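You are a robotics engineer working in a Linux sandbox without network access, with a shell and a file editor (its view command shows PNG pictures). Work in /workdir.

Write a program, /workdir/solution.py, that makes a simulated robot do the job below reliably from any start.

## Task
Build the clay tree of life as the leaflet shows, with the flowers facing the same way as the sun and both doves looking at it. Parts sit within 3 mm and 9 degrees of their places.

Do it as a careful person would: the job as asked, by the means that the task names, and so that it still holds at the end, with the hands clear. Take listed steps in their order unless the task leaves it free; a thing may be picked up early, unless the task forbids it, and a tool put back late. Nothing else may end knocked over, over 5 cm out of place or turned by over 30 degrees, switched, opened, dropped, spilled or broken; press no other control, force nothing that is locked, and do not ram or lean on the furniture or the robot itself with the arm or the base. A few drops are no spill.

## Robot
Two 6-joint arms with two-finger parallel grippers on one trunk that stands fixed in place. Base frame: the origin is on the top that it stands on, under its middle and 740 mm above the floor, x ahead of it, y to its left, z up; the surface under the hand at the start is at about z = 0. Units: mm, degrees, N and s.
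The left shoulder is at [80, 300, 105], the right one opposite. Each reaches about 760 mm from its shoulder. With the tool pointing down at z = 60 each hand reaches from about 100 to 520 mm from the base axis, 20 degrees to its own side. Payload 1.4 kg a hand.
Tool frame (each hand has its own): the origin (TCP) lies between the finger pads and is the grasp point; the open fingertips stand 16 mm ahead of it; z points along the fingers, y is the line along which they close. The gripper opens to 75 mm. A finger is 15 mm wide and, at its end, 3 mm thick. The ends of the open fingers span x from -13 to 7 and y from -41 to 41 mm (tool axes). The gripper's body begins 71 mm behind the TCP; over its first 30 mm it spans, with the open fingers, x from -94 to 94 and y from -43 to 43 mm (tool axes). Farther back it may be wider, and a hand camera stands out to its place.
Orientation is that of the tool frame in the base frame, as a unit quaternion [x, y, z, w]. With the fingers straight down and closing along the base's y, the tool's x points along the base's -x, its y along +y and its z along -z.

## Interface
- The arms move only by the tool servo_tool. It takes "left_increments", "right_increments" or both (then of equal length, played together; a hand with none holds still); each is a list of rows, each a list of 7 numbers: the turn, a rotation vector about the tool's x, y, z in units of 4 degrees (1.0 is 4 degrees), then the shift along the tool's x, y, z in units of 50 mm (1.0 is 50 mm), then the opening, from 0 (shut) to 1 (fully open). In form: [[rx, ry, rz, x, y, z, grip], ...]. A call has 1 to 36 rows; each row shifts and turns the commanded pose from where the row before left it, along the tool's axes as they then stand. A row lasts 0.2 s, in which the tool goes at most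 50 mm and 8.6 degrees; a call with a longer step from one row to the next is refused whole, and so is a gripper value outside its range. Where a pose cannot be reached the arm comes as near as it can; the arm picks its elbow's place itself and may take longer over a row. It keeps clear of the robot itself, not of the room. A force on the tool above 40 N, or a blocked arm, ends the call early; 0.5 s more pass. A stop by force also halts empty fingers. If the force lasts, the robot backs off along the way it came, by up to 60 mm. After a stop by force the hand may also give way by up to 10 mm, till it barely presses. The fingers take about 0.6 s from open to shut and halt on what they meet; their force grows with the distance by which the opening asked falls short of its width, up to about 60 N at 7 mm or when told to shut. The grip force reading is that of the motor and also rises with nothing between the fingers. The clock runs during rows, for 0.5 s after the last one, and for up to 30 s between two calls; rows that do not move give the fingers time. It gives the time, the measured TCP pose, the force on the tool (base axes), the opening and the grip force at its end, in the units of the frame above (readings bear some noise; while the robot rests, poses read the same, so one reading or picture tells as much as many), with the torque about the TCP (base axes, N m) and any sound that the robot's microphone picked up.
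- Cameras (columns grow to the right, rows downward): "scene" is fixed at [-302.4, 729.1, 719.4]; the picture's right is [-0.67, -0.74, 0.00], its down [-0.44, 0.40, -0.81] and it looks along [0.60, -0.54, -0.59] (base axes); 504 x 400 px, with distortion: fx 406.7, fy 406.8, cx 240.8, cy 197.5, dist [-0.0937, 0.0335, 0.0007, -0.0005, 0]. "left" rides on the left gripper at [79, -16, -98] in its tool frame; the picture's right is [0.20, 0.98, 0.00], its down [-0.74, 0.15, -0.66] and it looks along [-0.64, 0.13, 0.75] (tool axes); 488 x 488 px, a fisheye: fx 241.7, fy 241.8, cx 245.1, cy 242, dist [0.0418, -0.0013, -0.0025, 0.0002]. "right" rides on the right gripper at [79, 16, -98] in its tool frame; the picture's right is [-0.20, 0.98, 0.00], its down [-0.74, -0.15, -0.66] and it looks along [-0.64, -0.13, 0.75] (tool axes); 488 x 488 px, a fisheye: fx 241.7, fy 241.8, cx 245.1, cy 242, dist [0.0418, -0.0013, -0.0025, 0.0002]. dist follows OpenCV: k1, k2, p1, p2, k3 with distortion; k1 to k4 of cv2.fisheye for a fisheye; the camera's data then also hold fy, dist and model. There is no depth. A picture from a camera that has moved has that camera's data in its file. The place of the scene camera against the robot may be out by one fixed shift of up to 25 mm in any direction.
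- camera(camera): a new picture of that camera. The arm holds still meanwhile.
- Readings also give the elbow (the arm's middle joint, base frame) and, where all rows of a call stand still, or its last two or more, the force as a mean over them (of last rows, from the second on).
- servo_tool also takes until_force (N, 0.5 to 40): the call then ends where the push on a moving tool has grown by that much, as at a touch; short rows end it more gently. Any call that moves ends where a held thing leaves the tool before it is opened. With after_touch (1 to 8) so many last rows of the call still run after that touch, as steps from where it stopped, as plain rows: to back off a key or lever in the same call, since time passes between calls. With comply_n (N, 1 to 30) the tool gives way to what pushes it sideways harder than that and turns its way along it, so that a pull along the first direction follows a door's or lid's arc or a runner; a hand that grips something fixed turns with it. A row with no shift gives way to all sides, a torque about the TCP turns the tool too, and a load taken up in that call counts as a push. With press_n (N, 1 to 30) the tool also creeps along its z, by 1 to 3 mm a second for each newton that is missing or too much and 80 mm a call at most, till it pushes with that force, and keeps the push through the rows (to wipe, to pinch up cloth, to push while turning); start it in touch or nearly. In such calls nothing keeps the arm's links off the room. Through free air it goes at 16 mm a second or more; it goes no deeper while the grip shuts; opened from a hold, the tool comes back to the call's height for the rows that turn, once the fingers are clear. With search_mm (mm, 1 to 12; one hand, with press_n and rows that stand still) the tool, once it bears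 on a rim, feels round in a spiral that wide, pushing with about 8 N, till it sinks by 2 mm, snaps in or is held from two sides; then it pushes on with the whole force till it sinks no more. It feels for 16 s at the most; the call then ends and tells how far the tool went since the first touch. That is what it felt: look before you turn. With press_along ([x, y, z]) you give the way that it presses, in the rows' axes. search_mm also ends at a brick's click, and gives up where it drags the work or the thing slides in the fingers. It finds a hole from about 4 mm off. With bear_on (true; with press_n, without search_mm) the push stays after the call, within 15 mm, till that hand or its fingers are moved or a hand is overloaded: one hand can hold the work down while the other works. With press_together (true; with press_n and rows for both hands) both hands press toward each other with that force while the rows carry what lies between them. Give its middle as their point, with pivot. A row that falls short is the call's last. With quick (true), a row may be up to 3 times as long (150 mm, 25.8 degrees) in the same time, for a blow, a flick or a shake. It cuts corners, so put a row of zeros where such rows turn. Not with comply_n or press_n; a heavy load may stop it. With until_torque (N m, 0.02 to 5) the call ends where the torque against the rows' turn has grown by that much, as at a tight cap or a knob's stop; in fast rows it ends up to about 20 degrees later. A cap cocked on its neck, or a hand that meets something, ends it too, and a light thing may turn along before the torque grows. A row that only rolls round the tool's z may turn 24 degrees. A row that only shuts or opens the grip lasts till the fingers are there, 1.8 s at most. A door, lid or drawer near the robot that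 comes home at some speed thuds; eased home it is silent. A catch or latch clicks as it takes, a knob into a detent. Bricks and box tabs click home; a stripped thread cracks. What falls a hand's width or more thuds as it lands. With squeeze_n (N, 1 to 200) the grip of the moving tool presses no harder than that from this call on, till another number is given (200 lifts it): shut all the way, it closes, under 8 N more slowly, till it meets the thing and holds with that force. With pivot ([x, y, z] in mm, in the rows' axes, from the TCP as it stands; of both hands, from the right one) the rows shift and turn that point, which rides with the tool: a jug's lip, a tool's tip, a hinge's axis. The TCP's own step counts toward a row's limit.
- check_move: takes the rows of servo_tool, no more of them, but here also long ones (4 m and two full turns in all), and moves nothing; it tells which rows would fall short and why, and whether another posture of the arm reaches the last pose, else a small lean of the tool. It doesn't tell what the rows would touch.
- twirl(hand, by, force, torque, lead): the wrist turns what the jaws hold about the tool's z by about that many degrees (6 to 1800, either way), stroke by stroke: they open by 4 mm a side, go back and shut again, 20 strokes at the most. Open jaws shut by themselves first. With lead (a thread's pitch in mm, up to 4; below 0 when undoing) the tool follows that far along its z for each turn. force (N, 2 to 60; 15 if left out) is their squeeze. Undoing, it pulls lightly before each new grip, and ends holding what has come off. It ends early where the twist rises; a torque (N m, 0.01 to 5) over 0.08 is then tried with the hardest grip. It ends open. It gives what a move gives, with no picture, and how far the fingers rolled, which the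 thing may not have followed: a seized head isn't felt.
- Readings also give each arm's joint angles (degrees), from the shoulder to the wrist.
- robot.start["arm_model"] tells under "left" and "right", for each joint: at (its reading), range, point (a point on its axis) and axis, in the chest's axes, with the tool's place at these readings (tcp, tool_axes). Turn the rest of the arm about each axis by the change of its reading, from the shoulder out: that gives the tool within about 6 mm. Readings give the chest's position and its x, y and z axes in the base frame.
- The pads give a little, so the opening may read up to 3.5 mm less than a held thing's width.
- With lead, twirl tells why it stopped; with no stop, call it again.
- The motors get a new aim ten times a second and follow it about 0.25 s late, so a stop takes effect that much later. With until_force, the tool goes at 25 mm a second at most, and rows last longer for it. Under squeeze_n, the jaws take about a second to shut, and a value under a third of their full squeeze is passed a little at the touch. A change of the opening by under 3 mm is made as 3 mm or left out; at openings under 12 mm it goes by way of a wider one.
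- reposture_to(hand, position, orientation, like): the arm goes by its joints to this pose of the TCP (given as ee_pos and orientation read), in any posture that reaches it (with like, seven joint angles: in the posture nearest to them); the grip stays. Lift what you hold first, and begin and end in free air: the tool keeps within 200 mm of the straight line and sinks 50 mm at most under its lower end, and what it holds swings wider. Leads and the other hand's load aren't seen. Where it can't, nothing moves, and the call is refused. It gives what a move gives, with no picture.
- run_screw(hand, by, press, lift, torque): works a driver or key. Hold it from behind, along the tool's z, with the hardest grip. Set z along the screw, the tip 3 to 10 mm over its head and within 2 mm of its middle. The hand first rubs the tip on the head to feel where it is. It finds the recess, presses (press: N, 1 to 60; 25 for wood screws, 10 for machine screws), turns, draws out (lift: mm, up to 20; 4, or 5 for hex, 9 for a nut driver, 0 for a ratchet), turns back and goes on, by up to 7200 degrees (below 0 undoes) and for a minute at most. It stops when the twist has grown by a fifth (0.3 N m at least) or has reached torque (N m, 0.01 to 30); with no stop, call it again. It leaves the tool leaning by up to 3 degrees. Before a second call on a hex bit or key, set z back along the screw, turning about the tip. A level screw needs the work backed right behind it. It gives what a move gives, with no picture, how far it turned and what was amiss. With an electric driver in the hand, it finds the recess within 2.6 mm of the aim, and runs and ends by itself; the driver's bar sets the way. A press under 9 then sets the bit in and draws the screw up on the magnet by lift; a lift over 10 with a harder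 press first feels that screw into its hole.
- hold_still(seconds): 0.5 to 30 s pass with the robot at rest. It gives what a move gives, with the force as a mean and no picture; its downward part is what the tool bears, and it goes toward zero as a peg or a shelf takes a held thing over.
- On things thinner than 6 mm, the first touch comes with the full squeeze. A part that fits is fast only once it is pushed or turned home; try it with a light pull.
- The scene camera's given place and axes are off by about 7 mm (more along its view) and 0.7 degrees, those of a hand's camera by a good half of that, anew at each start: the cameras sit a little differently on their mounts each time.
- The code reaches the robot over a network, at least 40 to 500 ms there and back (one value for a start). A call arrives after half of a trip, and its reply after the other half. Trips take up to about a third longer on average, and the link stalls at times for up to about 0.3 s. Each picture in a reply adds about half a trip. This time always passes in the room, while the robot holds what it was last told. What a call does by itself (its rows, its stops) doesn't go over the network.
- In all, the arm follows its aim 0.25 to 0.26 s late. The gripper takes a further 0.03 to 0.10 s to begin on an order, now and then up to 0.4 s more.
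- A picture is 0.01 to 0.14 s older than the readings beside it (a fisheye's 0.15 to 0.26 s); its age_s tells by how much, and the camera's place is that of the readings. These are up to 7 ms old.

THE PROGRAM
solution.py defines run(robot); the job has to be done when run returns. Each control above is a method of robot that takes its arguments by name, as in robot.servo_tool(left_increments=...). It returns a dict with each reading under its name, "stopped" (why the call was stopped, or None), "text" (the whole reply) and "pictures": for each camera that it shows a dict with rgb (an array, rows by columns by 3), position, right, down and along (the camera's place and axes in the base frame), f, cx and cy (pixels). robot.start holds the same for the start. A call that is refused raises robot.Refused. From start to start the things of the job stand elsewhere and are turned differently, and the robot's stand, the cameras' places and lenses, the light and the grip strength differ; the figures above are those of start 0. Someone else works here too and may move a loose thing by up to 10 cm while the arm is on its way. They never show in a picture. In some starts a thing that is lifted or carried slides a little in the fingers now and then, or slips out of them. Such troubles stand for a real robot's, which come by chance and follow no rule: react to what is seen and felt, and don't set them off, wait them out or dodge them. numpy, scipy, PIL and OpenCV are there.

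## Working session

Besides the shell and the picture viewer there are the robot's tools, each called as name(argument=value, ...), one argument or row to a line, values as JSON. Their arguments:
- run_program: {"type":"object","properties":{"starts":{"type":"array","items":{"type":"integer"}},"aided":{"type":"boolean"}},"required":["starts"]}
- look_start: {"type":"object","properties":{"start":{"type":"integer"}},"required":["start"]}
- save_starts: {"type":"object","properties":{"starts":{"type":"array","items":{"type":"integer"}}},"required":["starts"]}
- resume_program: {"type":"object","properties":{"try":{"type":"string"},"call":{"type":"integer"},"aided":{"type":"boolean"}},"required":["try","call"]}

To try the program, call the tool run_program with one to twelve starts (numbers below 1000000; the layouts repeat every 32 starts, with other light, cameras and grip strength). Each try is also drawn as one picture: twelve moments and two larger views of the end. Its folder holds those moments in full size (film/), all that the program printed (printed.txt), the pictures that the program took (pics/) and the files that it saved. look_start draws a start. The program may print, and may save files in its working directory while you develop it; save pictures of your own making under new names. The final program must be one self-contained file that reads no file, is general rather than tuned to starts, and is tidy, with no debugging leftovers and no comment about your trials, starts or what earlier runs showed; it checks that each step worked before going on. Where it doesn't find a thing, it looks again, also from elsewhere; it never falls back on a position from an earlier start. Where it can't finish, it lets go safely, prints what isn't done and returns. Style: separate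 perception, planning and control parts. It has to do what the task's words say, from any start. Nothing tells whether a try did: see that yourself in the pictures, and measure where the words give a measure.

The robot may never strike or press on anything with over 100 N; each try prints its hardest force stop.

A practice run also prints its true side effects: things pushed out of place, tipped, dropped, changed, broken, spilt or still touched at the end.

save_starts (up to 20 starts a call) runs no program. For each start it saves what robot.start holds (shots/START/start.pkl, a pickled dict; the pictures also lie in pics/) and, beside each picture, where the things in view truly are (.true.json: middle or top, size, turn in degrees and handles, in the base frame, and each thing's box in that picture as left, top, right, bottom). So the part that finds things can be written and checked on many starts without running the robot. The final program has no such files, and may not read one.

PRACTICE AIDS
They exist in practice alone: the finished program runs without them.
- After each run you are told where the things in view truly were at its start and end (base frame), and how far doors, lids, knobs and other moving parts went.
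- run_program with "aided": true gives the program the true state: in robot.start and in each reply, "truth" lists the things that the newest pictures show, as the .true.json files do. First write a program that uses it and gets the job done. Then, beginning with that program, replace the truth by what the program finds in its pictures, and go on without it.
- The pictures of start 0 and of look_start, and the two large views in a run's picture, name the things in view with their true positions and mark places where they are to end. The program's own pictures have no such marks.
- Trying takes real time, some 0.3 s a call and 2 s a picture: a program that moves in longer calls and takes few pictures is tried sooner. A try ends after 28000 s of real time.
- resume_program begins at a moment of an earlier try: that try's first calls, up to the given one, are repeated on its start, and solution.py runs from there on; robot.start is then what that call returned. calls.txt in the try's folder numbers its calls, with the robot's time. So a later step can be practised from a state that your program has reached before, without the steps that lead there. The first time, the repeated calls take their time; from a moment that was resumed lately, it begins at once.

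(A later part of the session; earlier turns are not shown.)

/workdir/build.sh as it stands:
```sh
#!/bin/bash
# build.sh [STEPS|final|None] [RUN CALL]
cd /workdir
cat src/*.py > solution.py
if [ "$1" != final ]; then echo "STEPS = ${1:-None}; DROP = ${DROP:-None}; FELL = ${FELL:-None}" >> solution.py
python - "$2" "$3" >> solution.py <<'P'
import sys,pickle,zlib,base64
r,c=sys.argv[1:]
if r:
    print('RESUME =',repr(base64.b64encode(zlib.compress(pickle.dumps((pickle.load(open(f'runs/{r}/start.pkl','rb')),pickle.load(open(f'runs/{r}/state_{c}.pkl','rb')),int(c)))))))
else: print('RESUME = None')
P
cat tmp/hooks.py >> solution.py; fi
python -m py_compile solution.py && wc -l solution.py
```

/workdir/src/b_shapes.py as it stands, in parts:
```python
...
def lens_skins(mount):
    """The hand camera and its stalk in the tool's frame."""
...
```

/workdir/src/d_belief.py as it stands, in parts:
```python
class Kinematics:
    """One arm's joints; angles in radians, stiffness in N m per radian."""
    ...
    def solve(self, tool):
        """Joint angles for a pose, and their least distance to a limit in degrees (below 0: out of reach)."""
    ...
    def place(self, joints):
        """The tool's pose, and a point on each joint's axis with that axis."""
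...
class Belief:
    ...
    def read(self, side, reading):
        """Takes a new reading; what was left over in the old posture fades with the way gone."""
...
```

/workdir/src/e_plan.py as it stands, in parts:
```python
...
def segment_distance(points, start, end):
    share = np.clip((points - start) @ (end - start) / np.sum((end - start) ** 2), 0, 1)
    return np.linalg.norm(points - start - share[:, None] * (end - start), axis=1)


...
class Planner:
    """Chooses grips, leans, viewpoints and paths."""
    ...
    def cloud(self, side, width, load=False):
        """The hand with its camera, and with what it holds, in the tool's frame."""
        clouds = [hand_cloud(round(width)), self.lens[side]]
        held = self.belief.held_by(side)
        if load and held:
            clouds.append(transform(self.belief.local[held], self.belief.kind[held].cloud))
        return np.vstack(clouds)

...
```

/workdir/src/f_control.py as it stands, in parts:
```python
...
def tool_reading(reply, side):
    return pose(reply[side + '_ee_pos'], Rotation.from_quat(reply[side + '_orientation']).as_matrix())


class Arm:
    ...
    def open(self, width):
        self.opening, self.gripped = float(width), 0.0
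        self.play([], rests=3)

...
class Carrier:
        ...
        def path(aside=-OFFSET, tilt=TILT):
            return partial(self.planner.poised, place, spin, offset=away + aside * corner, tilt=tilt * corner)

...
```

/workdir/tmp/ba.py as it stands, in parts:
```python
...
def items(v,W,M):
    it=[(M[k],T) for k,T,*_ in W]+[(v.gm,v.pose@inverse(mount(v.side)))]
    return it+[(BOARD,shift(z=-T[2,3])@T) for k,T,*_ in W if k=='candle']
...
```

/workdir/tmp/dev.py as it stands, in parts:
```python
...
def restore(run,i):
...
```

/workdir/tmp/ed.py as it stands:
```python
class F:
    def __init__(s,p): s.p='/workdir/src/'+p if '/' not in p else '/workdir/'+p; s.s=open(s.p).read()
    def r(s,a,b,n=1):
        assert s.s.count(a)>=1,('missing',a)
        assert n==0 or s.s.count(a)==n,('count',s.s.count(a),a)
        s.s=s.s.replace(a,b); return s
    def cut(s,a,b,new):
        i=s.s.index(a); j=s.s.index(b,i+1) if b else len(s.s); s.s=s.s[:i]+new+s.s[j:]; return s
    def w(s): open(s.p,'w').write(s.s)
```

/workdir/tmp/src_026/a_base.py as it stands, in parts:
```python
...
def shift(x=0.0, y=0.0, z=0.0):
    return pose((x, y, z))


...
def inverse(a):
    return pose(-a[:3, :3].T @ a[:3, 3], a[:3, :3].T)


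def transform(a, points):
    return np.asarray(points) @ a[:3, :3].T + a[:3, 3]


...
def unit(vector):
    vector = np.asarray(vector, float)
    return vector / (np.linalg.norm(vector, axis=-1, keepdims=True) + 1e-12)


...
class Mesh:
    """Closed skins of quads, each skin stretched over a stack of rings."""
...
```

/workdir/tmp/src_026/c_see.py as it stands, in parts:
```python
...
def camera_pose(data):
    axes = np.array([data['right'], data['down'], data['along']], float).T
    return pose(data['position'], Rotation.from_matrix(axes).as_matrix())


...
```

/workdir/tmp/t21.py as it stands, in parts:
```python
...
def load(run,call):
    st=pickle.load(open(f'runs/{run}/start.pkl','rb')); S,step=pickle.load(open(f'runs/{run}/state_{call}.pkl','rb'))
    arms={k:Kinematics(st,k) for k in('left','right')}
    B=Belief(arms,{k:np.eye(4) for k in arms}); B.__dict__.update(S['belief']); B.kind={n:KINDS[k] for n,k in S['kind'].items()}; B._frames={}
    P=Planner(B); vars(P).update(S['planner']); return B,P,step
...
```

resume_program(
  try="029_start1",
  call=280,
)

```text
start 1: the program ran to its end; ended at 1244 s after 248 calls; force stops 0; side effects: none; picture: runs/031_start1/film.png
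truly, at the start (base frame, mm): green bough middle [354.0, 370.0, 32.0], turned -94.0 degrees; teal bough middle [209.0, 310.0, 26.0], turned -94.0 degrees; sun crown middle [164.0, 456.0, 48.0], turned -94.0 degrees; orange bead middle [242.0, 494.0, 25.0], turned -94.0 degrees; orange bead middle [237.0, 422.0, 25.0], turned -94.0 degrees; candle middle [402.0, -159.0, 44.0], turned -90.0 degrees; candle middle [402.0, -303.0, 44.0], turned -90.0 degrees; pink flower middle [340.0, -303.0, 34.0], turned -90.0 degrees; pink flower middle [216.0, -159.0, 34.0], turned -90.0 degrees; red clay apple middle [340.0, -159.0, 31.0], turned -90.0 degrees; red clay apple middle [216.0, -303.0, 31.0], turned -90.0 degrees; yellow flower middle [278.0, -231.0, 34.0], turned -90.0 degrees; yellow flower middle [278.0, -159.0, 34.0], turned -90.0 degrees; blue flower middle [216.0, -231.0, 34.0], turned -90.0 degrees; blue flower middle [340.0, -231.0, 34.0], turned -90.0 degrees; white dove middle [402.0, -231.0, 32.0], turned -90.0 degrees
truly, at the end (base frame, mm): green bough middle [226.0, 95.0, 57.0], turned -92.0 degrees; teal bough middle [225.0, 95.0, 109.0], turned -92.0 degrees; sun crown middle [226.0, 95.0, 189.0], turned -92.0 degrees; orange bead middle [226.0, 94.0, 76.0], turned 128.0 degrees; orange bead middle [225.0, 95.0, 134.0], turned 66.0 degrees; candle middle [402.0, -159.0, 44.0], turned -90.0 degrees; candle middle [402.0, -303.0, 44.0], turned -90.0 degrees; pink flower middle [340.0, -303.0, 34.0], turned -90.0 degrees; pink flower middle [216.0, -159.0, 34.0], turned -90.0 degrees; red clay apple middle [340.0, -159.0, 31.0], turned -90.0 degrees; red clay apple middle [216.0, -303.0, 31.0], turned -90.0 degrees; yellow flower middle [278.0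, -231.0, 34.0], turned -90.0 degrees; yellow flower middle [278.0, -159.0, 34.0], turned -90.0 degrees; blue flower middle [216.0, -231.0, 34.0], turned -90.0 degrees; blue flower middle [340.0, -231.0, 34.0], turned -90.0 degrees; white dove middle [402.0, -231.0, 32.0], turned -90.0 degrees
NOTE restore bead 1 left -4.37 295.2,312.5,28.7 -1.00,0.00,0.00
NOTE put_back
NOTE restore bead 1 left -1.13 295.2,312.5,9.0 0.00,0.00,1.00
NOTE put_back
TROUBLE in travel the arm fell short
NOTE restore bead 1 left -1.06 295.2,312.5,9.0 0.00,0.00,1.00
NOTE put_back
TROUBLE in travel the arm fell short
NOTE restore bead 1 left -4.89 295.2,312.5,14.5 0.17,-0.30,0.94
TROUBLE in pick the bead was not where it had been
NOTE restore bead 1 left -1.22 295.2,312.5,9.0 0.00,0.00,1.00
NOTE put_back
calls 528 looks 61 real 404 cpu 113
```

```bash
cd /workdir; cut -c1-220 runs/031_start1/log.txt | grep -v "^[0-9]* \(pink\|blue\|apple\|dove\|candle\|yellow\|green b\|teal b\|foot\|crown 1\|bead 2\)" | head -230
```

```text
280 look 1 l le:94/99  
280 look 2 r ri:62/73  
280 NOTE search
281    l 15 296.8,170.2,136.0 lag -0.6,-1.1,1.3 F 1,-0,1 w 0.0 
282 look 3 l tebo1:93/97 fo1:66/71 grbo1:88/93 be2:64/80  
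282 found bead 1 [334.5 159.   16.7] 174 lean 90 0.87 0.95
283    l 7 278.4,167.8,191.8 lag -1.2,0.7,2.7 F 1,-0,-0 w 0.0 
284 look 4 l tebo1:90/94 fo1:77/79 grbo1:89/92 be1:90/93 be2:61/73  
285    l 11 279.1,223.0,125.7 lag 1.6,-1.5,-2.2 F 1,0,1 w 0.0 
286 look 5 l tebo1:91/95 fo1:75/65 grbo1:89/94 be1:82/96 cr1:79/85  
286 survey
286 bead 1 [333.6 159.3  17.9] 174 2
286 FILL bead [  0.    0.  118.2] time 711.4
286 NOTE restore bead 1 left -4.37 295.2,312.5,28.7 -1.00,0.00,0.00
286 pick
287    l 13 314.6,160.3,68.5 lag 1.4,0.5,-1.3 F -2,1,-1 w 53.8 
288 look 6 l fo1:73/71 be1:89/95  
289    l 1 317.5,159.7,47.0 lag -1.6,1.2,0.1 F 0,0,0 w 53.8 
290    l 1 316.8,160.9,46.4 lag -0.6,0.0,0.6 F -1,0,0 w 53.8 
291 look 7 l fo1:71/60 be1:90/95  
292    l 1 314.3,161.1,28.8 lag 1.6,-0.0,-1.6 F 1,-0,1 w 53.8 
293    l 1 316.8,161.5,26.0 lag -0.7,-0.5,1.2 F -1,-0,1 w 53.8 
294    l 1 316.7,161.5,26.2 lag -0.5,-0.5,0.9 F -0,-0,-1 w 53.8 
295    l 1 316.6,160.6,27.0 lag -0.5,0.4,0.1 F -1,0,-1 w 53.8 
296 look 8 l fo1:66/72 be1:89/97  
297    l 0 317.2,160.7,26.8 lag -0.8,0.1,0.1 F 2,-0,2 w 36.0 
298 look 9 l le:66/55 tebo1:46/67 grbo1:93/90 fo1:70/74 be1:77/95 be2:91/94  
299    l 1 317.2,161.1,56.7 lag -0.4,-0.8,2.2 F 1,0,-1 w 36.0 
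300 look 10 l be1:81/95 fo1:71/66 inhand -16.8,0.3,7.4 
300 NOTE put_back
301    l 1 317.4,160.9,75.8 lag -0.3,0.0,0.7 F -1,1,-1 w 36.0 
301 approach
302    l 15 264.7,312.3,38.9 lag 2.2,0.4,-1.1 F 2,-0,-2 w 36.0 tip -1.3,-0.1,14.4 lean -0.4,0.4 yaw 0.4 
303 look 11 l absent ['foot 1'] le:74/61 be1:91/98 tip -0.9,0.6,14.0 lean -0.3,0.2 yaw 0.8 inhand -16.8,0.3,7.4 sd 0.8 
303 lower
304    l lag -0.5,-0.7,-0.9 F -2,0,-1 w 36.0 tip -1.0,-0.7,7.6 lean 0.0,-0.3 yaw -0.0 
305    l lag 0.6,0.3,-0.0 F -2,-1,-0 w 36.0 tip -0.0,0.4,6.6 lean -0.0,-0.4 yaw -0.0 
306    l lag 0.2,0.5,-0.1 F -0,1,-0 w 36.0 tip -0.1,0.5,4.3 lean -0.0,-0.4 yaw -0.0 
307    l lag -0.2,0.6,-0.2 F -1,1,-1 w 36.0 tip -0.3,0.7,1.8 lean 0.1,-0.2 yaw -0.0 
308    l lag -0.2,0.9,0.1 F -1,1,-0 w 36.0 tip 0.1,1.0,-0.1 lean 0.1,-0.3 yaw -0.0 
309    l lag -0.1,0.7,0.5 F -1,-0,-0 w 36.0 tip 0.4,0.8,-2.1 lean 0.1,-0.2 yaw -0.1 
310    l lag 0.1,0.8,0.8 F -2,0,-1 w 36.0 tip 0.6,0.9,-3.9 lean 0.2,-0.2 yaw -0.1 
311    l 0 283.7,311.9,37.2 lag -0.6,0.3,0.4 F -1,0,-0 w 54.1 tip 0.3,0.3,-4.6 lean 0.1,0.0 yaw -0.3 
312    l 1 284.4,311.9,75.1 lag -0.8,-0.1,2.1 F 0,0,1 w 54.1 
312 forget bead 1
312 NOTE search
313    l 7 313.2,315.2,116.7 lag 0.7,-0.6,-1.9 F -1,-0,-1 w 54.1 
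314 look 12 l le:94/96 fo1:80/85 grbo1:91/91 cr1:80/93  
314 found bead 1 [299.2 312.   28. ] 180 lean 91 0.87 0.96
315    l 7 362.8,324.2,124.2 lag -0.3,0.5,-0.7 F -1,-0,-0 w 54.1 
316 look 13 l le:91/98 be1:89/95  
316 survey
316 bead 1 [299.3 312.1  27.5] 180 1
316 NOTE restore bead 1 left -1.13 295.2,312.5,9.0 0.00,0.00,1.00
316 pick
317 REPLY None ["left hand out of reach, approached as far as the arm can: row 31 (row 31: the arm would meet the robot's body; short by 6.0 mm and 1.0 degrees)", "left joints allow a turn about the tool's z of: [130.0, 
317    l 32 280.6,312.8,83.1 lag 0.0,0.0,0.0 F 1,0,1 w 54.1 
318    l 16 277.5,312.3,73.2 lag -2.5,-0.2,-1.5 F 1,-0,2 w 54.1 
319 look 14 l be1:76/98  
320    l 1 272.8,311.7,49.0 lag 2.4,0.8,1.9 F -0,1,-1 w 54.1 
321    l 1 274.6,312.3,50.4 lag 0.6,0.0,0.6 F -1,0,1 w 54.1 
322 look 15 l be1:71/97  
323    l 1 275.7,311.9,32.5 lag -0.6,0.3,-1.4 F -1,0,1 w 54.1 
324    l 1 275.3,313.0,30.5 lag -0.1,-0.8,0.7 F 0,-0,1 w 54.1 
325 look 16 l be1:76/93  
326    l 0 274.9,312.1,28.6 lag 0.2,-0.4,1.9 F -1,0,-0 w 36.0 
327 look 17 l le:67/65 be1:81/93 grbo1:77/81  
328    l 1 275.2,311.7,60.6 lag -0.3,0.4,0.6 F -1,0,-1 w 36.0 
329 look 18 l be1:80/92 inhand -13.4,-0.4,20.3 
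329 NOTE put_back
330 REPLY None ["left hand out of reach, approached as far as the arm can: row 4 (row 4: the arm would meet the robot's body; short by 4.0 mm and 0.0 degrees)", "left joints allow a turn about the tool's z of: [0.0, -130
330    l lag 0.0,0.0,0.0 F 0,-1,-2 w 36.0 tip 2.3,3.6,58.6 lean -29.6,-49.1 yaw -31.1 
330 approach
331 REPLY None ["left hand out of reach, approached as far as the arm can: row 2 (row 2: the arm would meet the robot's body; short by 5.0 mm and 6.0 degrees)", "left joints allow a turn about the tool's z of: [0.0, -130
331    l 25 275.4,312.7,70.4 lag 0.0,0.0,0.0 F 1,0,-2 w 36.0 tip 2.3,3.7,58.8 lean -29.6,-49.1 yaw -31.1 
332 REPLY None ["left hand out of reach, approached as far as the arm can: row 2 (row 2: the arm would meet the robot's body; short by 5.0 mm and 6.0 degrees)", "left joints allow a turn about the tool's z of: [0.0, -130
332    l 25 275.4,312.7,70.6 lag 0.0,0.0,0.0 F 1,0,-3 w 36.0 tip 2.3,3.7,59.0 lean -29.6,-49.1 yaw -31.1 
333 REPLY None ["left hand out of reach, approached as far as the arm can: row 2 (row 2: the arm would meet the robot's body; short by 5.0 mm and 6.0 degrees)", "left joints allow a turn about the tool's z of: [0.0, -130
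333    l 25 275.5,312.7,70.7 lag 0.0,0.0,0.0 F -1,-0,-2 w 36.0 tip 2.3,3.8,59.1 lean -29.6,-49.1 yaw -31.1 
333 TROUBLE in travel the arm fell short
333 lower
334    l lag 0.2,-0.1,0.0 F 1,-0,-2 w 36.0 tip 2.1,3.7,58.1 lean -29.6,-49.1 yaw -31.1 
335    l lag 1.3,-0.0,0.6 F 0,0,-0 w 36.0 tip 1.6,2.7,55.4 lean -29.6,-49.1 yaw -31.1 
336    l lag 1.9,0.1,0.6 F 1,-1,0 w 36.0 tip 1.4,2.2,53.4 lean -29.6,-49.1 yaw -31.1 
337    l lag 2.4,0.4,0.1 F 0,-0,-0 w 36.0 tip 1.5,1.6,51.9 lean -29.6,-49.0 yaw -31.1 
338    l lag 2.0,0.9,0.6 F -1,1,-0 w 36.0 tip 2.2,1.6,49.3 lean -29.8,-48.9 yaw -31.4 
339    l lag 1.8,0.1,0.7 F -1,-1,-0 w 36.0 tip 1.4,2.2,47.2 lean -29.6,-49.0 yaw -31.1 
340    l lag 2.2,0.5,0.3 F 1,0,1 w 36.0 tip 1.6,1.6,45.6 lean -29.7,-49.0 yaw -31.2 
341    l lag 1.8,0.3,0.5 F 0,-0,-0 w 36.0 tip 1.7,2.2,43.5 lean -29.6,-49.0 yaw -31.1 
342    l lag 2.3,-0.5,1.3 F 0,-0,0 w 36.0 tip 0.7,2.2,40.6 lean -29.5,-49.1 yaw -30.9 
343    l lag 1.6,0.9,0.8 F -1,1,0 w 36.0 tip 2.4,1.9,39.1 lean -29.7,-49.0 yaw -31.2 
344    l lag 1.8,0.2,1.1 F -0,0,1 w 36.0 tip 1.6,2.2,36.8 lean -29.6,-49.0 yaw -31.1 
345    l lag 2.4,0.6,0.5 F 0,-0,0 w 36.0 tip 1.7,1.4,35.4 lean -29.7,-49.0 yaw -31.2 
346    l lag 1.6,0.9,1.1 F -0,0,0 w 36.0 tip 2.4,1.9,32.8 lean -29.7,-49.0 yaw -31.2 
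347    l lag 1.1,0.9,0.6 F 0,1,1 w 36.0 tip 2.6,2.4,31.3 lean -29.8,-49.0 yaw -31.2 
348    l lag 1.6,0.8,0.8 F -0,1,1 w 36.0 tip 2.3,2.0,29.1 lean -29.8,-49.0 yaw -31.2 
349    l lag 1.2,1.2,0.5 F 0,0,0 w 36.0 tip 2.8,2.1,27.4 lean -29.8,-48.9 yaw -31.4 
350    l lag 1.5,1.0,1.0 F -0,0,0 w 36.0 tip 2.5,2.0,24.9 lean -29.7,-49.0 yaw -31.2 
351    l lag 1.4,0.8,1.3 F 0,0,-0 w 36.0 tip 2.3,2.2,22.7 lean -29.8,-49.0 yaw -31.2 
352    l lag 1.6,-0.6,0.9 F 0,-1,1 w 36.0 tip 0.8,2.9,21.0 lean -29.3,-49.2 yaw -30.7 
353    l lag 1.1,0.4,1.2 F -0,1,-0 w 36.0 tip 2.2,2.6,18.8 lean -29.7,-49.0 yaw -31.2 
354    l lag -0.1,0.7,0.9 F -1,1,2 w 36.0 tip 3.1,3.4,17.2 lean -29.8,-48.9 yaw -31.4 
355    l lag -1.5,0.7,-1.1 F -0,2,1 w 36.0 tip 3.7,4.6,17.5 lean -29.7,-49.0 yaw -31.3 
356    l lag -3.9,0.8,-2.9 F -0,1,3 w 36.0 tip 5.0,6.5,17.6 lean -29.8,-48.9 yaw -31.5 
357    l 0 277.6,312.7,26.3 lag -2.3,0.0,-0.6 F -1,-0,1 w 54.1 tip 3.4,5.6,15.1 lean -29.6,-49.0 yaw -31.2 
358    l 1 277.1,312.1,65.7 lag 0.5,0.4,0.5 F -0,0,-1 w 54.1 
358 forget bead 1
358 NOTE search
359    l 19 248.6,287.1,99.9 lag -0.9,0.3,0.6 F 0,-0,-1 w 54.1 
360 look 19 l le:83/89 grbo1:90/89 cr1:80/87  
360 found bead 1 [302.8 311.9  28.4] -179 lean 90 0.92 0.96
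361    l 34 247.1,341.2,100.4 lag 2.5,-0.5,0.1 F 1,0,1 w 54.1 
362 look 20 l le:83/85 fo1:72/86 grbo1:68/84 be1:89/96 tebo1:77/90 be2:83/95  
362 survey
362 bead 1 [304.4 312.9  27.5] -180 1
362 NOTE restore bead 1 left -1.06 295.2,312.5,9.0 0.00,0.00,1.00
362 pick
363    l 18 280.9,312.1,73.3 lag -0.2,0.9,-1.4 F 0,1,1 w 54.1 
364 look 21 l be1:73/94  
365    l 1 280.8,312.5,51.5 lag -0.7,0.2,0.3 F 0,-1,1 w 54.1 
366 look 22 l be1:70/94  
367    l 1 279.6,313.6,32.4 lag 0.6,-1.0,-0.9 F 0,-0,2 w 54.1 
368    l 1 280.7,312.1,30.8 lag -0.5,0.6,0.9 F 1,-1,-0 w 54.1 
369    l 1 280.7,311.8,31.2 lag -0.5,0.9,0.4 F 1,1,-1 w 54.1 
370    l 1 281.0,314.1,33.0 lag -0.8,-1.4,-1.2 F 1,0,0 w 54.1 
371 look 23 l be1:75/93  
372    l 0 280.8,312.7,32.3 lag -0.6,-0.5,-1.1 F -0,-0,-0 w 36.0 
373 look 24 l le:72/67 be1:82/94 grbo1:76/81  
374    l 1 279.3,313.5,62.0 lag 1.6,-0.7,2.5 F -1,0,-2 w 36.0 
375 look 25 l be1:83/94 inhand -10.7,-0.2,21.1 
375 NOTE put_back
376 REPLY None ["left hand out of reach, approached as far as the arm can: row 5 (row 5: the arm would meet the robot's body; short by 4.0 mm and 0.0 degrees)", "left joints allow a turn about the tool's z of: [0.0, -130
376    l lag 0.0,0.0,0.0 F -1,-1,-3 w 36.0 tip 1.2,5.9,60.8 lean -29.0,-49.4 yaw -30.5 
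376 approach
377 REPLY None ["left hand out of reach, approached as far as the arm can: row 2 (row 2: the arm would meet the robot's body; short by 6.0 mm and 6.0 degrees)", "left joints allow a turn about the tool's z of: [0.0, -130
377    l 25 277.9,314.4,75.2 lag 0.0,0.0,0.0 F 0,-0,-2 w 36.0 tip 1.2,5.9,61.0 lean -29.0,-49.4 yaw -30.5 
378 REPLY None ["left hand out of reach, approached as far as the arm can: row 2 (row 2: the arm would meet the robot's body; short by 6.0 mm and 6.0 degrees)", "left joints allow a turn about the tool's z of: [0.0, -130
378    l 25 278.0,314.4,75.3 lag 0.0,0.0,0.0 F -1,-1,-1 w 36.0 tip 1.3,6.0,61.1 lean -29.0,-49.4 yaw -30.5 
379 REPLY None ["left hand out of reach, approached as far as the arm can: row 2 (row 2: the arm would meet the robot's body; short by 6.0 mm and 6.0 degrees)", "left joints allow a turn about the tool's z of: [0.0, -130
379    l 25 278.0,314.4,75.4 lag 0.0,0.0,0.0 F 0,-1,-2 w 36.0 tip 1.3,6.0,61.2 lean -29.0,-49.4 yaw -30.5 
379 TROUBLE in travel the arm fell short
379 lower
380    l lag -0.0,-0.1,-1.0 F -0,-1,-1 w 36.0 tip 1.2,6.0,61.2 lean -29.0,-49.4 yaw -30.5 
381    l lag 0.4,-0.6,-0.8 F 0,-0,-0 w 36.0 tip 0.5,6.0,58.8 lean -29.0,-49.4 yaw -30.4 
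382    l lag 0.9,0.6,-0.0 F 1,-1,-0 w 36.0 tip 1.4,4.8,55.9 lean -29.3,-49.3 yaw -30.6 
383    l lag 1.2,0.7,-0.7 F -0,0,0 w 36.0 tip 1.3,4.5,54.6 lean -29.3,-49.3 yaw -30.6 
384    l lag 0.7,0.0,-0.3 F 0,0,0 w 36.0 tip 1.0,5.4,52.1 lean -29.3,-49.2 yaw -30.7 
385    l lag 0.5,-0.4,0.2 F -1,-0,0 w 36.0 tip 0.7,5.8,49.7 lean -29.2,-49.3 yaw -30.6 
386    l lag 1.0,-0.5,-0.2 F 1,-1,1 w 36.0 tip 0.4,5.4,48.1 lean -29.2,-49.3 yaw -30.6 
387    l lag 0.6,0.9,-0.7 F 0,1,1 w 36.0 tip 1.9,4.9,46.6 lean -29.4,-49.2 yaw -30.8 
388    l lag 1.0,0.4,-0.9 F 0,-1,0 w 36.0 tip 1.2,4.9,44.7 lean -29.2,-49.3 yaw -30.7 
389    l lag 0.7,0.2,-0.2 F -0,-1,1 w 36.0 tip 1.1,5.3,42.1 lean -29.3,-49.3 yaw -30.7 
390    l lag 0.2,0.3,0.3 F -1,1,0 w 36.0 tip 1.6,5.6,39.6 lean -29.4,-49.2 yaw -30.8 
391    l lag 0.6,0.8,-0.4 F 0,0,0 w 36.0 tip 1.8,5.0,38.3 lean -29.4,-49.2 yaw -30.8 
392    l lag 1.1,1.2,0.3 F 0,1,1 w 36.0 tip 1.9,4.3,35.6 lean -29.5,-49.1 yaw -30.9 
393    l lag 0.7,0.2,0.1 F 1,-0,0 w 36.0 tip 1.2,5.2,33.8 lean -29.4,-49.2 yaw -30.8 
394    l lag 1.0,-0.5,0.3 F -1,-2,0 w 36.0 tip 0.4,5.4,31.5 lean -29.2,-49.3 yaw -30.5 
395    l lag 0.6,-0.5,0.2 F -1,0,1 w 36.0 tip 0.6,5.7,29.6 lean -29.2,-49.3 yaw -30.5 
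396    l lag 1.0,-0.4,0.6 F -0,-0,-0 w 36.0 tip 0.5,5.3,27.2 lean -29.2,-49.3 yaw -30.5 
397    l lag 0.5,-0.1,0.6 F 0,0,0 w 36.0 tip 1.0,5.6,25.3 lean -29.3,-49.3 yaw -30.7 
398    l lag 0.2,0.5,0.5 F -0,0,-0 w 36.0 tip 1.7,5.5,23.4 lean -29.4,-49.2 yaw -30.8 
399    l lag -0.2,0.1,-0.0 F 0,0,0 w 36.0 tip 1.5,6.1,21.9 lean -29.3,-49.3 yaw -30.7 
400    l lag 0.4,0.6,0.2 F 0,-0,0 w 36.0 tip 1.7,5.3,19.7 lean -29.4,-49.2 yaw -30.8 
401    l lag -0.5,0.0,-1.3 F 1,0,2 w 36.0 tip 1.7,6.3,19.4 lean -29.4,-49.2 yaw -30.9 
402    l lag -1.8,0.3,-1.8 F -0,1,1 w 36.0 tip 2.6,7.3,18.0 lean -29.4,-49.2 yaw -30.8 
403    l lag -2.5,-0.9,-4.1 F 0,-0,4 w 36.0 tip 1.8,8.5,18.4 lean -29.2,-49.3 yaw -30.6 
404    l 0 280.0,314.8,30.9 lag -2.1,-0.3,-2.4 F 0,0,1 w 54.1 tip 2.1,7.9,16.7 lean -29.2,-49.3 yaw -30.6 
405    l 1 280.1,315.0,69.5 lag -0.1,-0.4,1.2 F 0,-0,-1 w 54.1 
405 forget bead 1
405 NOTE search
406    l 19 249.6,340.8,99.5 lag 0.1,0.2,0.9 F -0,-0,-1 w 54.1 
407 look 26 l le:79/82 fo1:83/85 grbo1:63/84 tebo1:79/88 be2:86/95  
407 found bead 1 [308.6 292.7  17.8] 121 lean 91 0.75 0.98
408    l 34 246.4,287.5,101.8 lag 1.6,0.2,-1.3 F -0,-0,1 w 54.1 
409 NOTE jolt [0 0] 0.74 bead 1 -2.7,-7.0,16.0,-7.1,-0.1,-0.1
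409 look 27 l le:83/94 grbo1:88/92 cr1:79/89 be1:67/96  
409 survey
409 bead 1 [306.6 310.2  20.2] 129 1
409 NOTE restore bead 1 left -4.89 295.2,312.5,14.5 0.17,-0.30,0.94
409 pick
410    l 33 293.7,326.3,68.2 lag 0.8,-0.5,-0.1 F 0,-0,1 w 54.1 
411 look 28 l absent ['crown 1', 'bead 1'] fo1:79/73  
411 found bead 1 [304.2 315.2  28.6] 180 lean 89 0.90 0.93
412    l 1 293.2,326.5,67.3 lag 0.0,-0.1,1.0 F -1,0,0 w 54.1 
412 TROUBLE in pick the bead was not where it had been
412 forget bead 1
412 NOTE search
413    l 13 295.5,329.6,114.5 lag -2.0,0.6,0.6 F 0,0,-0 w 54.1 
414 look 29 l le:93/93 grbo1:90/89 fo1:73/80 cr1:87/90  
414 found bead 1 [304.2 314.9  27.2] -180 lean 90 0.87 0.94
415    l 7 261.5,367.0,124.2 lag -1.2,-0.2,-0.4 F 1,0,1 w 54.1 
416 look 30 l le:89/91 cr1:84/94 be1:84/92 grbo1:93/93  
416 survey
416 bead 1 [304.2 315.2  26.8] -180 1
416 NOTE restore bead 1 left -1.22 295.2,312.5,9.0 0.00,0.00,1.00
416 pick
417    l 24 276.5,315.0,71.2 lag 3.1,-0.1,-0.0 F 0,-0,0 w 54.1 
418 look 31 l be1:77/99  
419    l 1 280.4,316.3,50.8 lag -0.5,-1.0,-0.3 F 0,-1,1 w 54.1 
420 look 32 l be1:73/95  
421    l 1 279.7,314.5,31.4 lag 0.2,0.7,-0.4 F 1,1,2 w 54.1 
422 look 33 l be1:77/96  
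423    l 0 279.4,315.1,30.9 lag 0.6,0.4,-0.2 F 1,-0,0 w 36.0 
424 look 34 l le:64/70 be1:72/97 grbo1:81/81  
425    l 1 279.4,314.6,61.9 lag -0.1,0.2,0.9 F 1,-0,-2 w 36.0 
426 look 35 l be1:81/88 inhand -13.8,0.1,20.5 
426 NOTE put_back
427    l lag -1.3,0.5,0.8 F -0,-0,-1 w 36.0 tip -1.6,10.1,69.6 lean -0.4,-57.3 yaw -0.2 
427 approach
429    l 33 293.4,317.4,46.3 lag 1.9,-1.6,-0.8 F 0,1,-0 w 36.0 tip -2.2,-2.0,12.8 lean 0.1,-0.2 yaw -0.2 
430 look 36 l le:89/94 be1:91/99 tip -2.5,-1.9,11.8 lean 0.0,-0.0 yaw -0.1 inhand -13.7,0.2,20.5 sd 0.8 
430 lower
431    l lag 0.2,-0.8,0.1 F -1,-0,1 w 36.0 tip -0.7,-0.3,8.0 lean -0.0,0.0 yaw -0.1 
432    l lag 0.3,0.7,0.5 F -0,-0,-1 w 36.0 tip 0.8,-0.4,5.7 lean -0.1,0.1 yaw 0.4 
433    l lag -0.6,0.8,-0.1 F -0,-0,0 w 36.0 tip 0.8,0.6,4.2 lean -0.0,0.0 yaw 0.4 
434    l lag -0.4,0.5,-0.4 F -0,1,-0 w 36.0 tip 0.6,0.3,2.6 lean -0.1,0.1 yaw 0.5 
435    l lag -0.9,0.8,0.2 F -0,1,1 w 36.0 tip 1.0,0.8,-0.0 lean -0.2,0.1 yaw 0.5 
436    l lag -0.5,1.4,-1.9 F 0,2,1 w 36.0 tip 1.5,0.3,0.0 lean -0.4,0.2 yaw 0.7 
437    l 0 295.7,313.4,32.6 lag -0.4,1.9,-1.0 F 0,0,-0 w 54.1 tip 2.2,0.2,-0.9 lean -0.6,0.3 yaw 0.6 
438    l 1 297.6,314.8,70.7 lag -2.1,-1.3,2.1 F 0,1,-0 w 54.1 
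438 forget bead 1
438 NOTE search
439    l 11 292.7,328.4,115.2 lag 0.4,2.6,-0.2 F -0,-0,-2 w 54.1 
440 look 37 l le:89/83 grbo1:90/86 cr1:78/85  
440 found bead 1 [295.7 311.7   8.7] 0 lean 1 0.83 0.97
441    l 7 283.7,380.5,124.5 lag -0.5,-1.1,-0.7 F -1,-0,-1 w 54.1 
442 look 38 l le:82/77 cr1:81/95 be1:98/99  
442 survey
442 bead 1 [295.7 311.9   8.3] 0 1
442 PLAN bead 1 left [ 0  0 20] yaw -45 pitch 20 spin 0 score -0.83
```

```bash
cd /workdir; grep -h "would meet" runs/0{1,2,3}*/log.txt | wc -l; grep -l "would meet" runs/0{1,2,3}*/log.txt; cat > tmp/t32.py <<'E'
exec(open('tmp/dev.py').read())
for i in (14,18,25,35):
    B,E,side,data,width,focus=restore('031_start1',i); P=Planner(B); arm=B.arms['left']
    for dz in (0,12,20):
        rdg=shift(z=dz)@B.readings['left']; j=arm.solve(rdg)[0]; plain,links,_=arm.place(j); cloud=P.cloud('left',36)
        pts=transform(plain,cloud); d=segment_distance(pts,links[1],links[2]); k=d.argmin()
        d2=segment_distance(pts,arm.points[0]*(1,1,0),arm.points[0]+(0,0,60))
        print(i,dz,np.degrees(j),'upper',round(d[k]),cloud[k],'col',round(d2.min()),cloud[d2.argmin()],'wrist',links[3],links[4],'sh',links[1],'el',links[2])
E
python tmp/t32.py
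```

```text
15
runs/016_start2/log.txt
runs/018_start4/log.txt
runs/031_start1/log.txt
14 0 [ -5.78 -50.22 157.94  24.3   87.29  -1.69] upper 55 [  86.31   -4.11 -122.07] col 69 [  86.31   -4.11 -122.07] wrist [128.4  306.94 256.54] [209.39 315.1  236.3 ] sh [ 79.8 302.  105. ] el [-122.03  281.53  273.91]
14 12 [ -5.78 -50.4  155.25  27.18  87.29  -1.69] upper 51 [  86.31   -4.11 -122.07] col 69 [  86.31   -4.11 -122.07] wrist [128.4  306.94 268.54] [209.39 315.1  248.3 ] sh [ 79.8 302.  105. ] el [-122.58  281.47  273.24]
14 20 [ -5.78 -50.41 153.43  29.    87.29  -1.69] upper 50 [  86.31   -4.11 -122.07] col 69 [  86.31   -4.11 -122.07] wrist [128.4  306.94 276.54] [209.39 315.1  256.3 ] sh [ 79.8 302.  105. ] el [-122.6   281.47  273.22]
18 0 [ -5.04 -50.25 160.53  22.21  88.28  -1.41] upper 59 [  86.29   -4.13 -122.05] col 67 [ 103.88   -7.75 -106.13] wrist [127.37 305.96 245.22] [208.29 313.06 224.31] sh [ 79.82 301.74 105.  ] el [-122.35  283.87  273.8 ]
18 12 [ -5.04 -50.65 157.87  25.27  88.28  -1.41] upper 53 [  86.29   -4.13 -122.05] col 67 [ 103.88   -7.75 -106.13] wrist [127.37 305.96 257.22] [208.29 313.06 236.31] sh [ 79.82 301.74 105.  ] el [-123.51  283.76  272.38]
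18 20 [ -5.04 -50.77 156.07  27.19  88.28  -1.41] upper 49 [  86.29   -4.13 -122.05] col 67 [ 103.88   -7.75 -106.13] wrist [127.37 305.96 265.22] [208.29 313.06 244.31] sh [ 79.82 301.74 105.  ] el [-123.88  283.73  271.93]
25 0 [ -5.78 -48.29 159.62  21.55  87.65  -1.88] upper 61 [  86.26   -4.15 -122.04] col 71 [ 103.85   -7.78 -106.11] wrist [132.57 307.36 247.47] [213.25 315.48 226.02] sh [ 79.8 302.  105. ] el [-116.28  282.12  280.62]
25 12 [ -5.78 -48.76 156.98  24.66  87.65  -1.88] upper 55 [  86.26   -4.15 -122.04] col 71 [ 103.85   -7.78 -106.11] wrist [132.57 307.36 259.47] [213.25 315.48 238.02] sh [ 79.8 302.  105. ] el [-117.7   281.98  279.  ]
25 20 [ -5.78 -48.93 155.19  26.61  87.65  -1.88] upper 53 [  86.26   -4.15 -122.04] col 71 [ 103.85   -7.78 -106.11] wrist [132.57 307.36 267.47] [213.25 315.48 246.02] sh [ 79.8 302.  105. ] el [-118.22  281.93  278.41]
35 0 [ -6.25 -47.84 159.3   21.69  87.31  -1.96] upper 61 [  86.27   -4.15 -122.  ] col 71 [ 103.85   -7.78 -106.08] wrist [133.81 308.09 248.44] [214.32 316.87 226.61] sh [ 79.78 302.16 105.  ] el [-114.75  280.83  282.16]
35 12 [ -6.25 -48.32 156.66  24.81  87.31  -1.96] upper 55 [  86.27   -4.15 -122.  ] col 71 [ 103.85   -7.78 -106.08] wrist [133.81 308.09 260.44] [214.32 316.87 238.61] sh [ 79.78 302.16 105.  ] el [-116.21  280.67  280.53]
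35 20 [ -6.25 -48.5  154.88  26.76  87.31  -1.96] upper 53 [  86.27   -4.15 -122.  ] col 71 [ 103.85   -7.78 -106.08] wrist [133.81 308.09 268.44] [214.32 316.87 246.61] sh [ 79.78 302.16 105.  ] el [-116.74  280.61  279.92]
```

```bash
cd /workdir; cat > tmp/t33.py <<'E'
exec(open('tmp/dev.py').read())
rows=[]
def one(run,i,P=None,tag=''):
    S,side,data,width,focus=pickle.load(open(f'runs/{run}/looks/{i:03d}.pkl','rb'))
    if S is None: return
    arm=ARMS[side]; rdg=S['belief']['readings'][side]; j=arm.solve(rdg)[0]; plain,links,_=arm.place(j)
    cloud=LENS[side]; pts=transform(plain,cloud); d=segment_distance(pts,links[1],links[2]); k=d.argmin()
    along=(pts[k]-links[1])@unit(links[2]-links[1]); aside=(pts[k]-links[1])@_[1]
    rows.append((d[k],along,aside,run,i,np.degrees(j).round()))
for run in sorted(glob.glob('runs/026_*'))+sorted(glob.glob('runs/023_*'))+['runs/031_start1']:
    run=run[5:]
    st=pickle.load(open(f'runs/{run}/start.pkl','rb')); ARMS={k:Kinematics(st,k) for k in('left','right')}
    LENS={s:Mesh(lens_skins(inverse(tool_reading(st,s))@camera_pose(st['pictures'][s]))).cloud(3.5) for s in ARMS}
    for f in sorted(glob.glob(f'runs/{run}/looks/*.pkl')): one(run,int(f[-7:-4]))
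rows.sort(key=lambda r:r[0])
for r in rows[:50]: print('%.0f %.0f %.0f'%r[:3],*r[3:])
E
python tmp/t33.py; grep -h -B3 "would meet" runs/016_start2/log.txt runs/018_start4/log.txt | cut -c1-200 | head -30
```

```text
51 -50 -3 031_start1 31 [ -6. -49. 157.  25.  87.  -2.]
53 -52 -4 031_start1 14 [ -6. -50. 158.  24.  87.  -2.]
55 -52 -3 031_start1 21 [ -6. -48. 157.  24.  87.  -2.]
55 -1 -51 023_start38 35 [  1. -31. 145.  59.  82. -41.]
55 -1 -51 023_start38 34 [  1. -31. 144.  59.  82. -41.]
55 -14 -46 026_start44 26 [-20. -33. 145.  52.  78. -39.]
55 -5 -52 026_start42 28 [-11. -37. 146.  58.  79. -44.]
55 -15 -46 026_start44 27 [-20. -33. 145.  52.  78. -39.]
56 -6 -53 026_start42 27 [-11. -37. 146.  58.  79. -44.]
57 -57 -4 031_start1 18 [ -5. -50. 161.  22.  88.  -1.]
58 6 -55 023_start35 34 [ -3. -34. 145.  61.  84. -42.]
58 5 -55 023_start35 35 [ -3. -34. 145.  60.  84. -42.]
58 9 -52 026_start42 26 [-10. -37. 142.  63.  79. -43.]
59 -58 -3 031_start1 35 [ -6. -48. 159.  22.  87.  -2.]
59 2 -55 026_start47 34 [ -0. -32. 145.  59.  84. -41.]
59 -58 -3 031_start1 25 [ -6. -48. 160.  22.  88.  -2.]
59 1 -55 026_start47 35 [ -0. -32. 145.  59.  83. -42.]
59 -7 -42 026_start44 25 [-20. -33. 141.  56.  78. -40.]
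61 17 -51 023_start38 33 [  1. -31. 140.  64.  82. -41.]
62 17 -53 026_start42 29 [-11. -37. 140.  65.  79. -44.]
62 22 -55 023_start35 33 [ -3. -34. 141.  65.  84. -42.]
63 6 -59 026_start41 36 [ -6. -30. 144.  61.  83. -45.]
63 -62 -3 031_start1 15 [ -6. -49. 162.  20.  87.  -2.]
63 -17 -50 026_start40 26 [-11. -31. 144.  54.  79. -43.]
63 7 -59 026_start41 35 [ -6. -30. 144.  62.  83. -45.]
63 24 -51 023_start38 36 [  1. -32. 138.  66.  82. -41.]
63 -17 -50 026_start40 25 [-11. -31. 144.  54.  79. -43.]
64 19 -55 026_start47 33 [ -0. -33. 140.  64.  84. -41.]
64 2 -42 026_start44 28 [-20. -33. 138.  59.  78. -39.]
64 -4 -52 023_start33 40 [  1. -26. 142.  56.  83. -40.]
65 26 -52 026_start42 25 [-11. -37. 137.  68.  79. -44.]
65 1 -59 023_start30 37 [ -5. -30. 144.  60.  83. -44.]
65 -4 -52 023_start33 41 [  1. -26. 141.  56.  83. -40.]
65 1 -59 023_start30 36 [ -6. -30. 144.  60.  83. -44.]
65 30 -55 023_start35 36 [ -4. -35. 139.  68.  84. -42.]
66 -66 -3 031_start1 32 [ -7. -46. 161.  18.  87.  -2.]
66 40 -54 023_start35 32 [ -3. -35. 137.  70.  85. -41.]
66 -66 -5 031_start1 22 [ -5. -47. 162.  18.  88.  -1.]
67 35 -52 023_start38 32 [  1. -32. 136.  69.  82. -41.]
67 5 -61 023_start34 35 [ -6. -37. 146.  61.  82. -48.]
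67 5 -61 023_start34 36 [ -6. -37. 146.  61.  82. -48.]
67 3 -62 026_start48 35 [ -6. -33. 145.  61.  83. -47.]
67 27 -55 026_start47 36 [ -0. -33. 138.  66.  84. -42.]
67 4 -62 026_start48 34 [ -6. -33. 145.  61.  83. -47.]
67 10 -42 026_start44 24 [-21. -33. 136.  61.  78. -40.]
68 23 -59 026_start41 34 [ -6. -31. 140.  66.  83. -45.]
68 38 -54 026_start47 32 [  0. -33. 136.  69.  84. -41.]
68 -0 -50 026_start40 24 [-11. -32. 139.  59.  79. -42.]
69 -29 43 031_start1 20 [-34. -36. 141.  54.  54. -53.]
69 -27 -45 023_start39 34 [ -8. -32. 143.  44.  72. -40.]
166    r 1 167.6,-323.3,76.8 lag 0.0,1.1,1.6 F -0,1,-1 w 27.3 
167 look 13 right absent [] ri:81/94 ap2:90/97 fo1:75/80 grbo1:71/79 blfl2:77/89 pifl2:76/94 blfl1:79/85 do1:90/97 yefl1:79/95 pifl1:59/88 yefl2:73/76 inhand 1.3,-0.2,24.3
167 plug
169 REPLY None ['right hand out of reach, approached as far as the arm can: row 14 (row 14: the arm would meet the other arm; short by 14.0 mm and 2.0 degrees)', "right joints allow a turn about the t
--
80    r 1 210.4,-313.4,67.7 lag -0.4,-1.0,-1.5 F 0,0,1 w 44.1 
81    r 1 210.4,-313.3,66.2 lag -0.5,-1.2,0.1 F -0,0,0 w 44.1 
82 look 22 r ap2:94/95 grbo1:71/80 
83 REPLY None ["right hand out of reach, approached as far as the arm can: row 2 (row 2: the arm would meet the robot's body; short by 3.0 mm and 0.0 degrees)", "right joints allow a turn about the to
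--
87    r 1 209.4,-314.4,66.2 lag 0.6,-0.1,0.1 F 1,0,1 w 44.1 
88 NOTE jolt yellow flower 2 -1.3,-0.9,-0.0,0.1,0.0,-0.7
88 look 24 r ap2:95/95 grbo1:73/79 
89 REPLY None ["right hand out of reach, approached as far as the arm can: row 3 (row 3: the arm would meet the robot's body; short by 5.0 mm and 0.0 degrees)", "right joints allow a turn about the to
--
92    r 1 210.3,-313.9,68.3 lag -0.3,-0.5,-2.0 F 0,-1,1 w 44.1 
93    r 1 209.3,-314.2,65.7 lag 0.7,-0.2,0.7 F 2,0,1 w 44.1 
94 look 26 r ap2:96/97 grbo1:69/80 
95 REPLY None ["right hand out of reach, approached as far as the arm can: row 1 (row 1: the arm would meet the robot's body; short by 3.0 mm and 0.0 degrees)", "right joints allow a turn about the to
--
98    r 1 210.5,-316.3,65.7 lag -0.5,1.8,0.6 F -1,-0,-0 w 44.1 
99    r 1 210.8,-314.2,67.2 lag -0.8,-0.3,-0.9 F -0,-1,1 w 44.1 
100 look 28 r ap2:96/96 grbo1:75/77 
101 REPLY None ["right hand out of reach, approached as far as the arm can: row 3 (row 3: the arm would meet the robot's body; short by 5.0 mm and 0.0 degrees)", "right joints allow a turn about the t
--
104    r 1 210.0,-314.9,67.8 lag -0.1,0.2,-1.6 F 1,-0,0 w 44.1 
105    r 1 210.0,-315.4,67.3 lag 0.0,0.9,-1.0 F -0,1,-0 w 44.1 
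106 look 30 r ap2:95/93 grbo1:77/80 
107 REPLY None ["right hand out of reach, approached as far as the arm can: row 3 (row 3: the arm would meet the robot's body; short by 4.0 mm and 0.0 degrees)", "right joints allow a turn about the t
```

```bash
cd /workdir; python - <<'E'
import sys; sys.path.insert(0,'/workdir/tmp')
from ed import F
F('e_plan.py').r('''        to_upper_arm = segment_distance(transform(plain, cloud[::4]), links[1], links[2])
''','''        shoulder = links[1] + 14 * unit(links[1] - links[2])
        to_upper_arm = segment_distance(transform(plain, cloud[::4]), shoulder, links[2])
''').w()
E
FELL="(180,435)" ./build.sh "[14]" 029_start0 342
```

```text
2340 solution.py
```

resume_program(
  try="029_start0",
  call=342,
)

```text
start 0: the program ran to its end; ended at 1084 s after 82 calls; force stops 0; side effects: tree bead1 was dropped, not set down; tree middle was dropped, not set down; tree crown was dropped, not set down; tree low was dropped, not set down; picture: runs/032_start0/film.png
truly, at the start (base frame, mm): green bough middle [365.0, 370.0, 32.0], turned -91.0 degrees; teal bough middle [224.0, 303.0, 26.0], turned -91.0 degrees; sun crown middle [172.0, 446.0, 48.0], turned -91.0 degrees; orange bead middle [248.0, 488.0, 25.0], turned -91.0 degrees; orange bead middle [246.0, 416.0, 25.0], turned -91.0 degrees; candle middle [392.0, -164.0, 44.0], turned -87.0 degrees; candle middle [400.0, -308.0, 44.0], turned -87.0 degrees; pink flower middle [338.0, -312.0, 34.0], turned -87.0 degrees; pink flower middle [206.0, -175.0, 34.0], turned -87.0 degrees; red clay apple middle [330.0, -168.0, 31.0], turned -87.0 degrees; red clay apple middle [214.0, -319.0, 31.0], turned -87.0 degrees; yellow flower middle [272.0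, -243.0, 34.0], turned -87.0 degrees; yellow flower middle [268.0, -171.0, 34.0], turned -87.0 degrees; blue flower middle [210.0, -247.0, 34.0], turned -87.0 degrees; blue flower middle [334.0, -240.0, 34.0], turned -87.0 degrees; white dove middle [396.0, -236.0, 32.0], turned -87.0 degrees
truly, at the end (base frame, mm): green bough middle [220.0, 90.0, 57.0], turned -89.0 degrees; teal bough middle [220.0, 90.0, 109.0], turned -90.0 degrees; sun crown middle [220.0, 90.0, 189.0], turned 90.0 degrees; orange bead middle [220.0, 90.0, 134.0], turned -94.0 degrees; orange bead middle [221.0, 89.0, 76.0], turned -130.0 degrees; candle middle [392.0, -164.0, 44.0], turned -87.0 degrees; candle middle [400.0, -308.0, 44.0], turned -87.0 degrees; pink flower middle [338.0, -312.0, 34.0], turned -87.0 degrees; pink flower middle [206.0, -175.0, 34.0], turned -87.0 degrees; red clay apple middle [330.0, -168.0, 31.0], turned -87.0 degrees; red clay apple middle [214.0, -319.0, 31.0], turned -87.0 degrees; yellow flower middle [272.0, -243.0, 34.0], turned -87.0 degrees; yellow flower middle [268.0, -171.0, 34.0], turned -87.0 degrees; blue flower middle [210.0, -247.0, 34.0], turned -87.0 degrees; blue flower middle [334.0, -240.0, 34.0], turned -87.0 degrees; white dove middle [396.0, -236.0, 32.0], turned -87.0 degrees
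NOTE restore crown 1 left -2.34 243.5,500.4,15.2 0.34,0.00,0.94
NOTE put_back
calls 424 looks 26 real 147 cpu 32
```

```bash
cd /workdir; python - <<'E'
import glob,re,collections,numpy as np
tot=collections.Counter(); sl=collections.defaultdict(list); starts=collections.defaultdict(list)
for f in sorted(glob.glob('runs/02[0-6]_*/log.txt')):
    for l in open(f):
        m=re.match(r'(\d+) FILL ([a-z ]+) \[',l)
        if m: tot[m[2]]+=1; cur=m[2]
        m=re.match(r'(\d+) NOTE jolt \[ *(-?\d+) +(-?\d+)\] [\d.]+ ([a-z ]+) \d ([-\d.,]+)',l)
        if m and m[4]==cur:
            v=np.array(m[5].split(','),float)
            if np.linalg.norm(v[:3])>3 and abs(int(m[3]))>=4: sl[cur].append(round(np.linalg.norm(v[:3]),1)); starts[f.split('/')[1]].append((cur,round(np.linalg.norm(v[:3]))))
        if 'slipped' in l or 'thud' in l: print(f,cur,l[:100].strip())
for k in tot: print(k,tot[k],len(sl[k]),sl[k])
for k,v in starts.items(): print(k,v)
print(len(glob.glob('runs/02[0-6]_*/log.txt')))
E
```

```text
runs/020_start0/log.txt candle 301 REPLY None ["right joints allow a turn about the tool's z of: [130.0, -120.0]", 'heard: thud']
runs/021_start7/log.txt dove 700 REPLY None ["right joints allow a turn about the tool's z of: [0.0, 0.0]", 'heard: thud']
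runs/023_start28/log.txt teal bough 417 TROUBLE in watch the teal bough has slipped out
runs/026_start41/log.txt crown 634 REPLY stopped in row 16 (left hand): the held thing left the tool; the commanded pose is now the
green bough 48 4 [np.float64(5.5), np.float64(6.8), np.float64(4.1), np.float64(9.0)]
apple 97 0 []
pink flower 96 0 []
candle 92 1 [np.float64(5.8)]
bead 88 2 [np.float64(15.3), np.float64(4.1)]
teal bough 45 1 [np.float64(9.6)]
yellow flower 87 2 [np.float64(4.9), np.float64(5.8)]
blue flower 86 1 [np.float64(3.5)]
crown 43 1 [np.float64(3.3)]
dove 85 4 [np.float64(3.1), np.float64(4.4), np.float64(3.6), np.float64(3.5)]
022_start18 [('yellow flower', 5), ('dove', 3)]
022_start20 [('green bough', 6)]
022_start22 [('candle', 6)]
022_start23 [('green bough', 7)]
022_start27 [('bead', 15)]
023_start33 [('green bough', 4), ('blue flower', 4), ('dove', 4)]
023_start34 [('bead', 4)]
024_start36 [('dove', 4)]
025_start28 [('teal bough', 10)]
026_start43 [('dove', 4)]
026_start47 [('yellow flower', 6)]
026_start49 [('green bough', 9)]
026_start50 [('crown', 3)]
51
```

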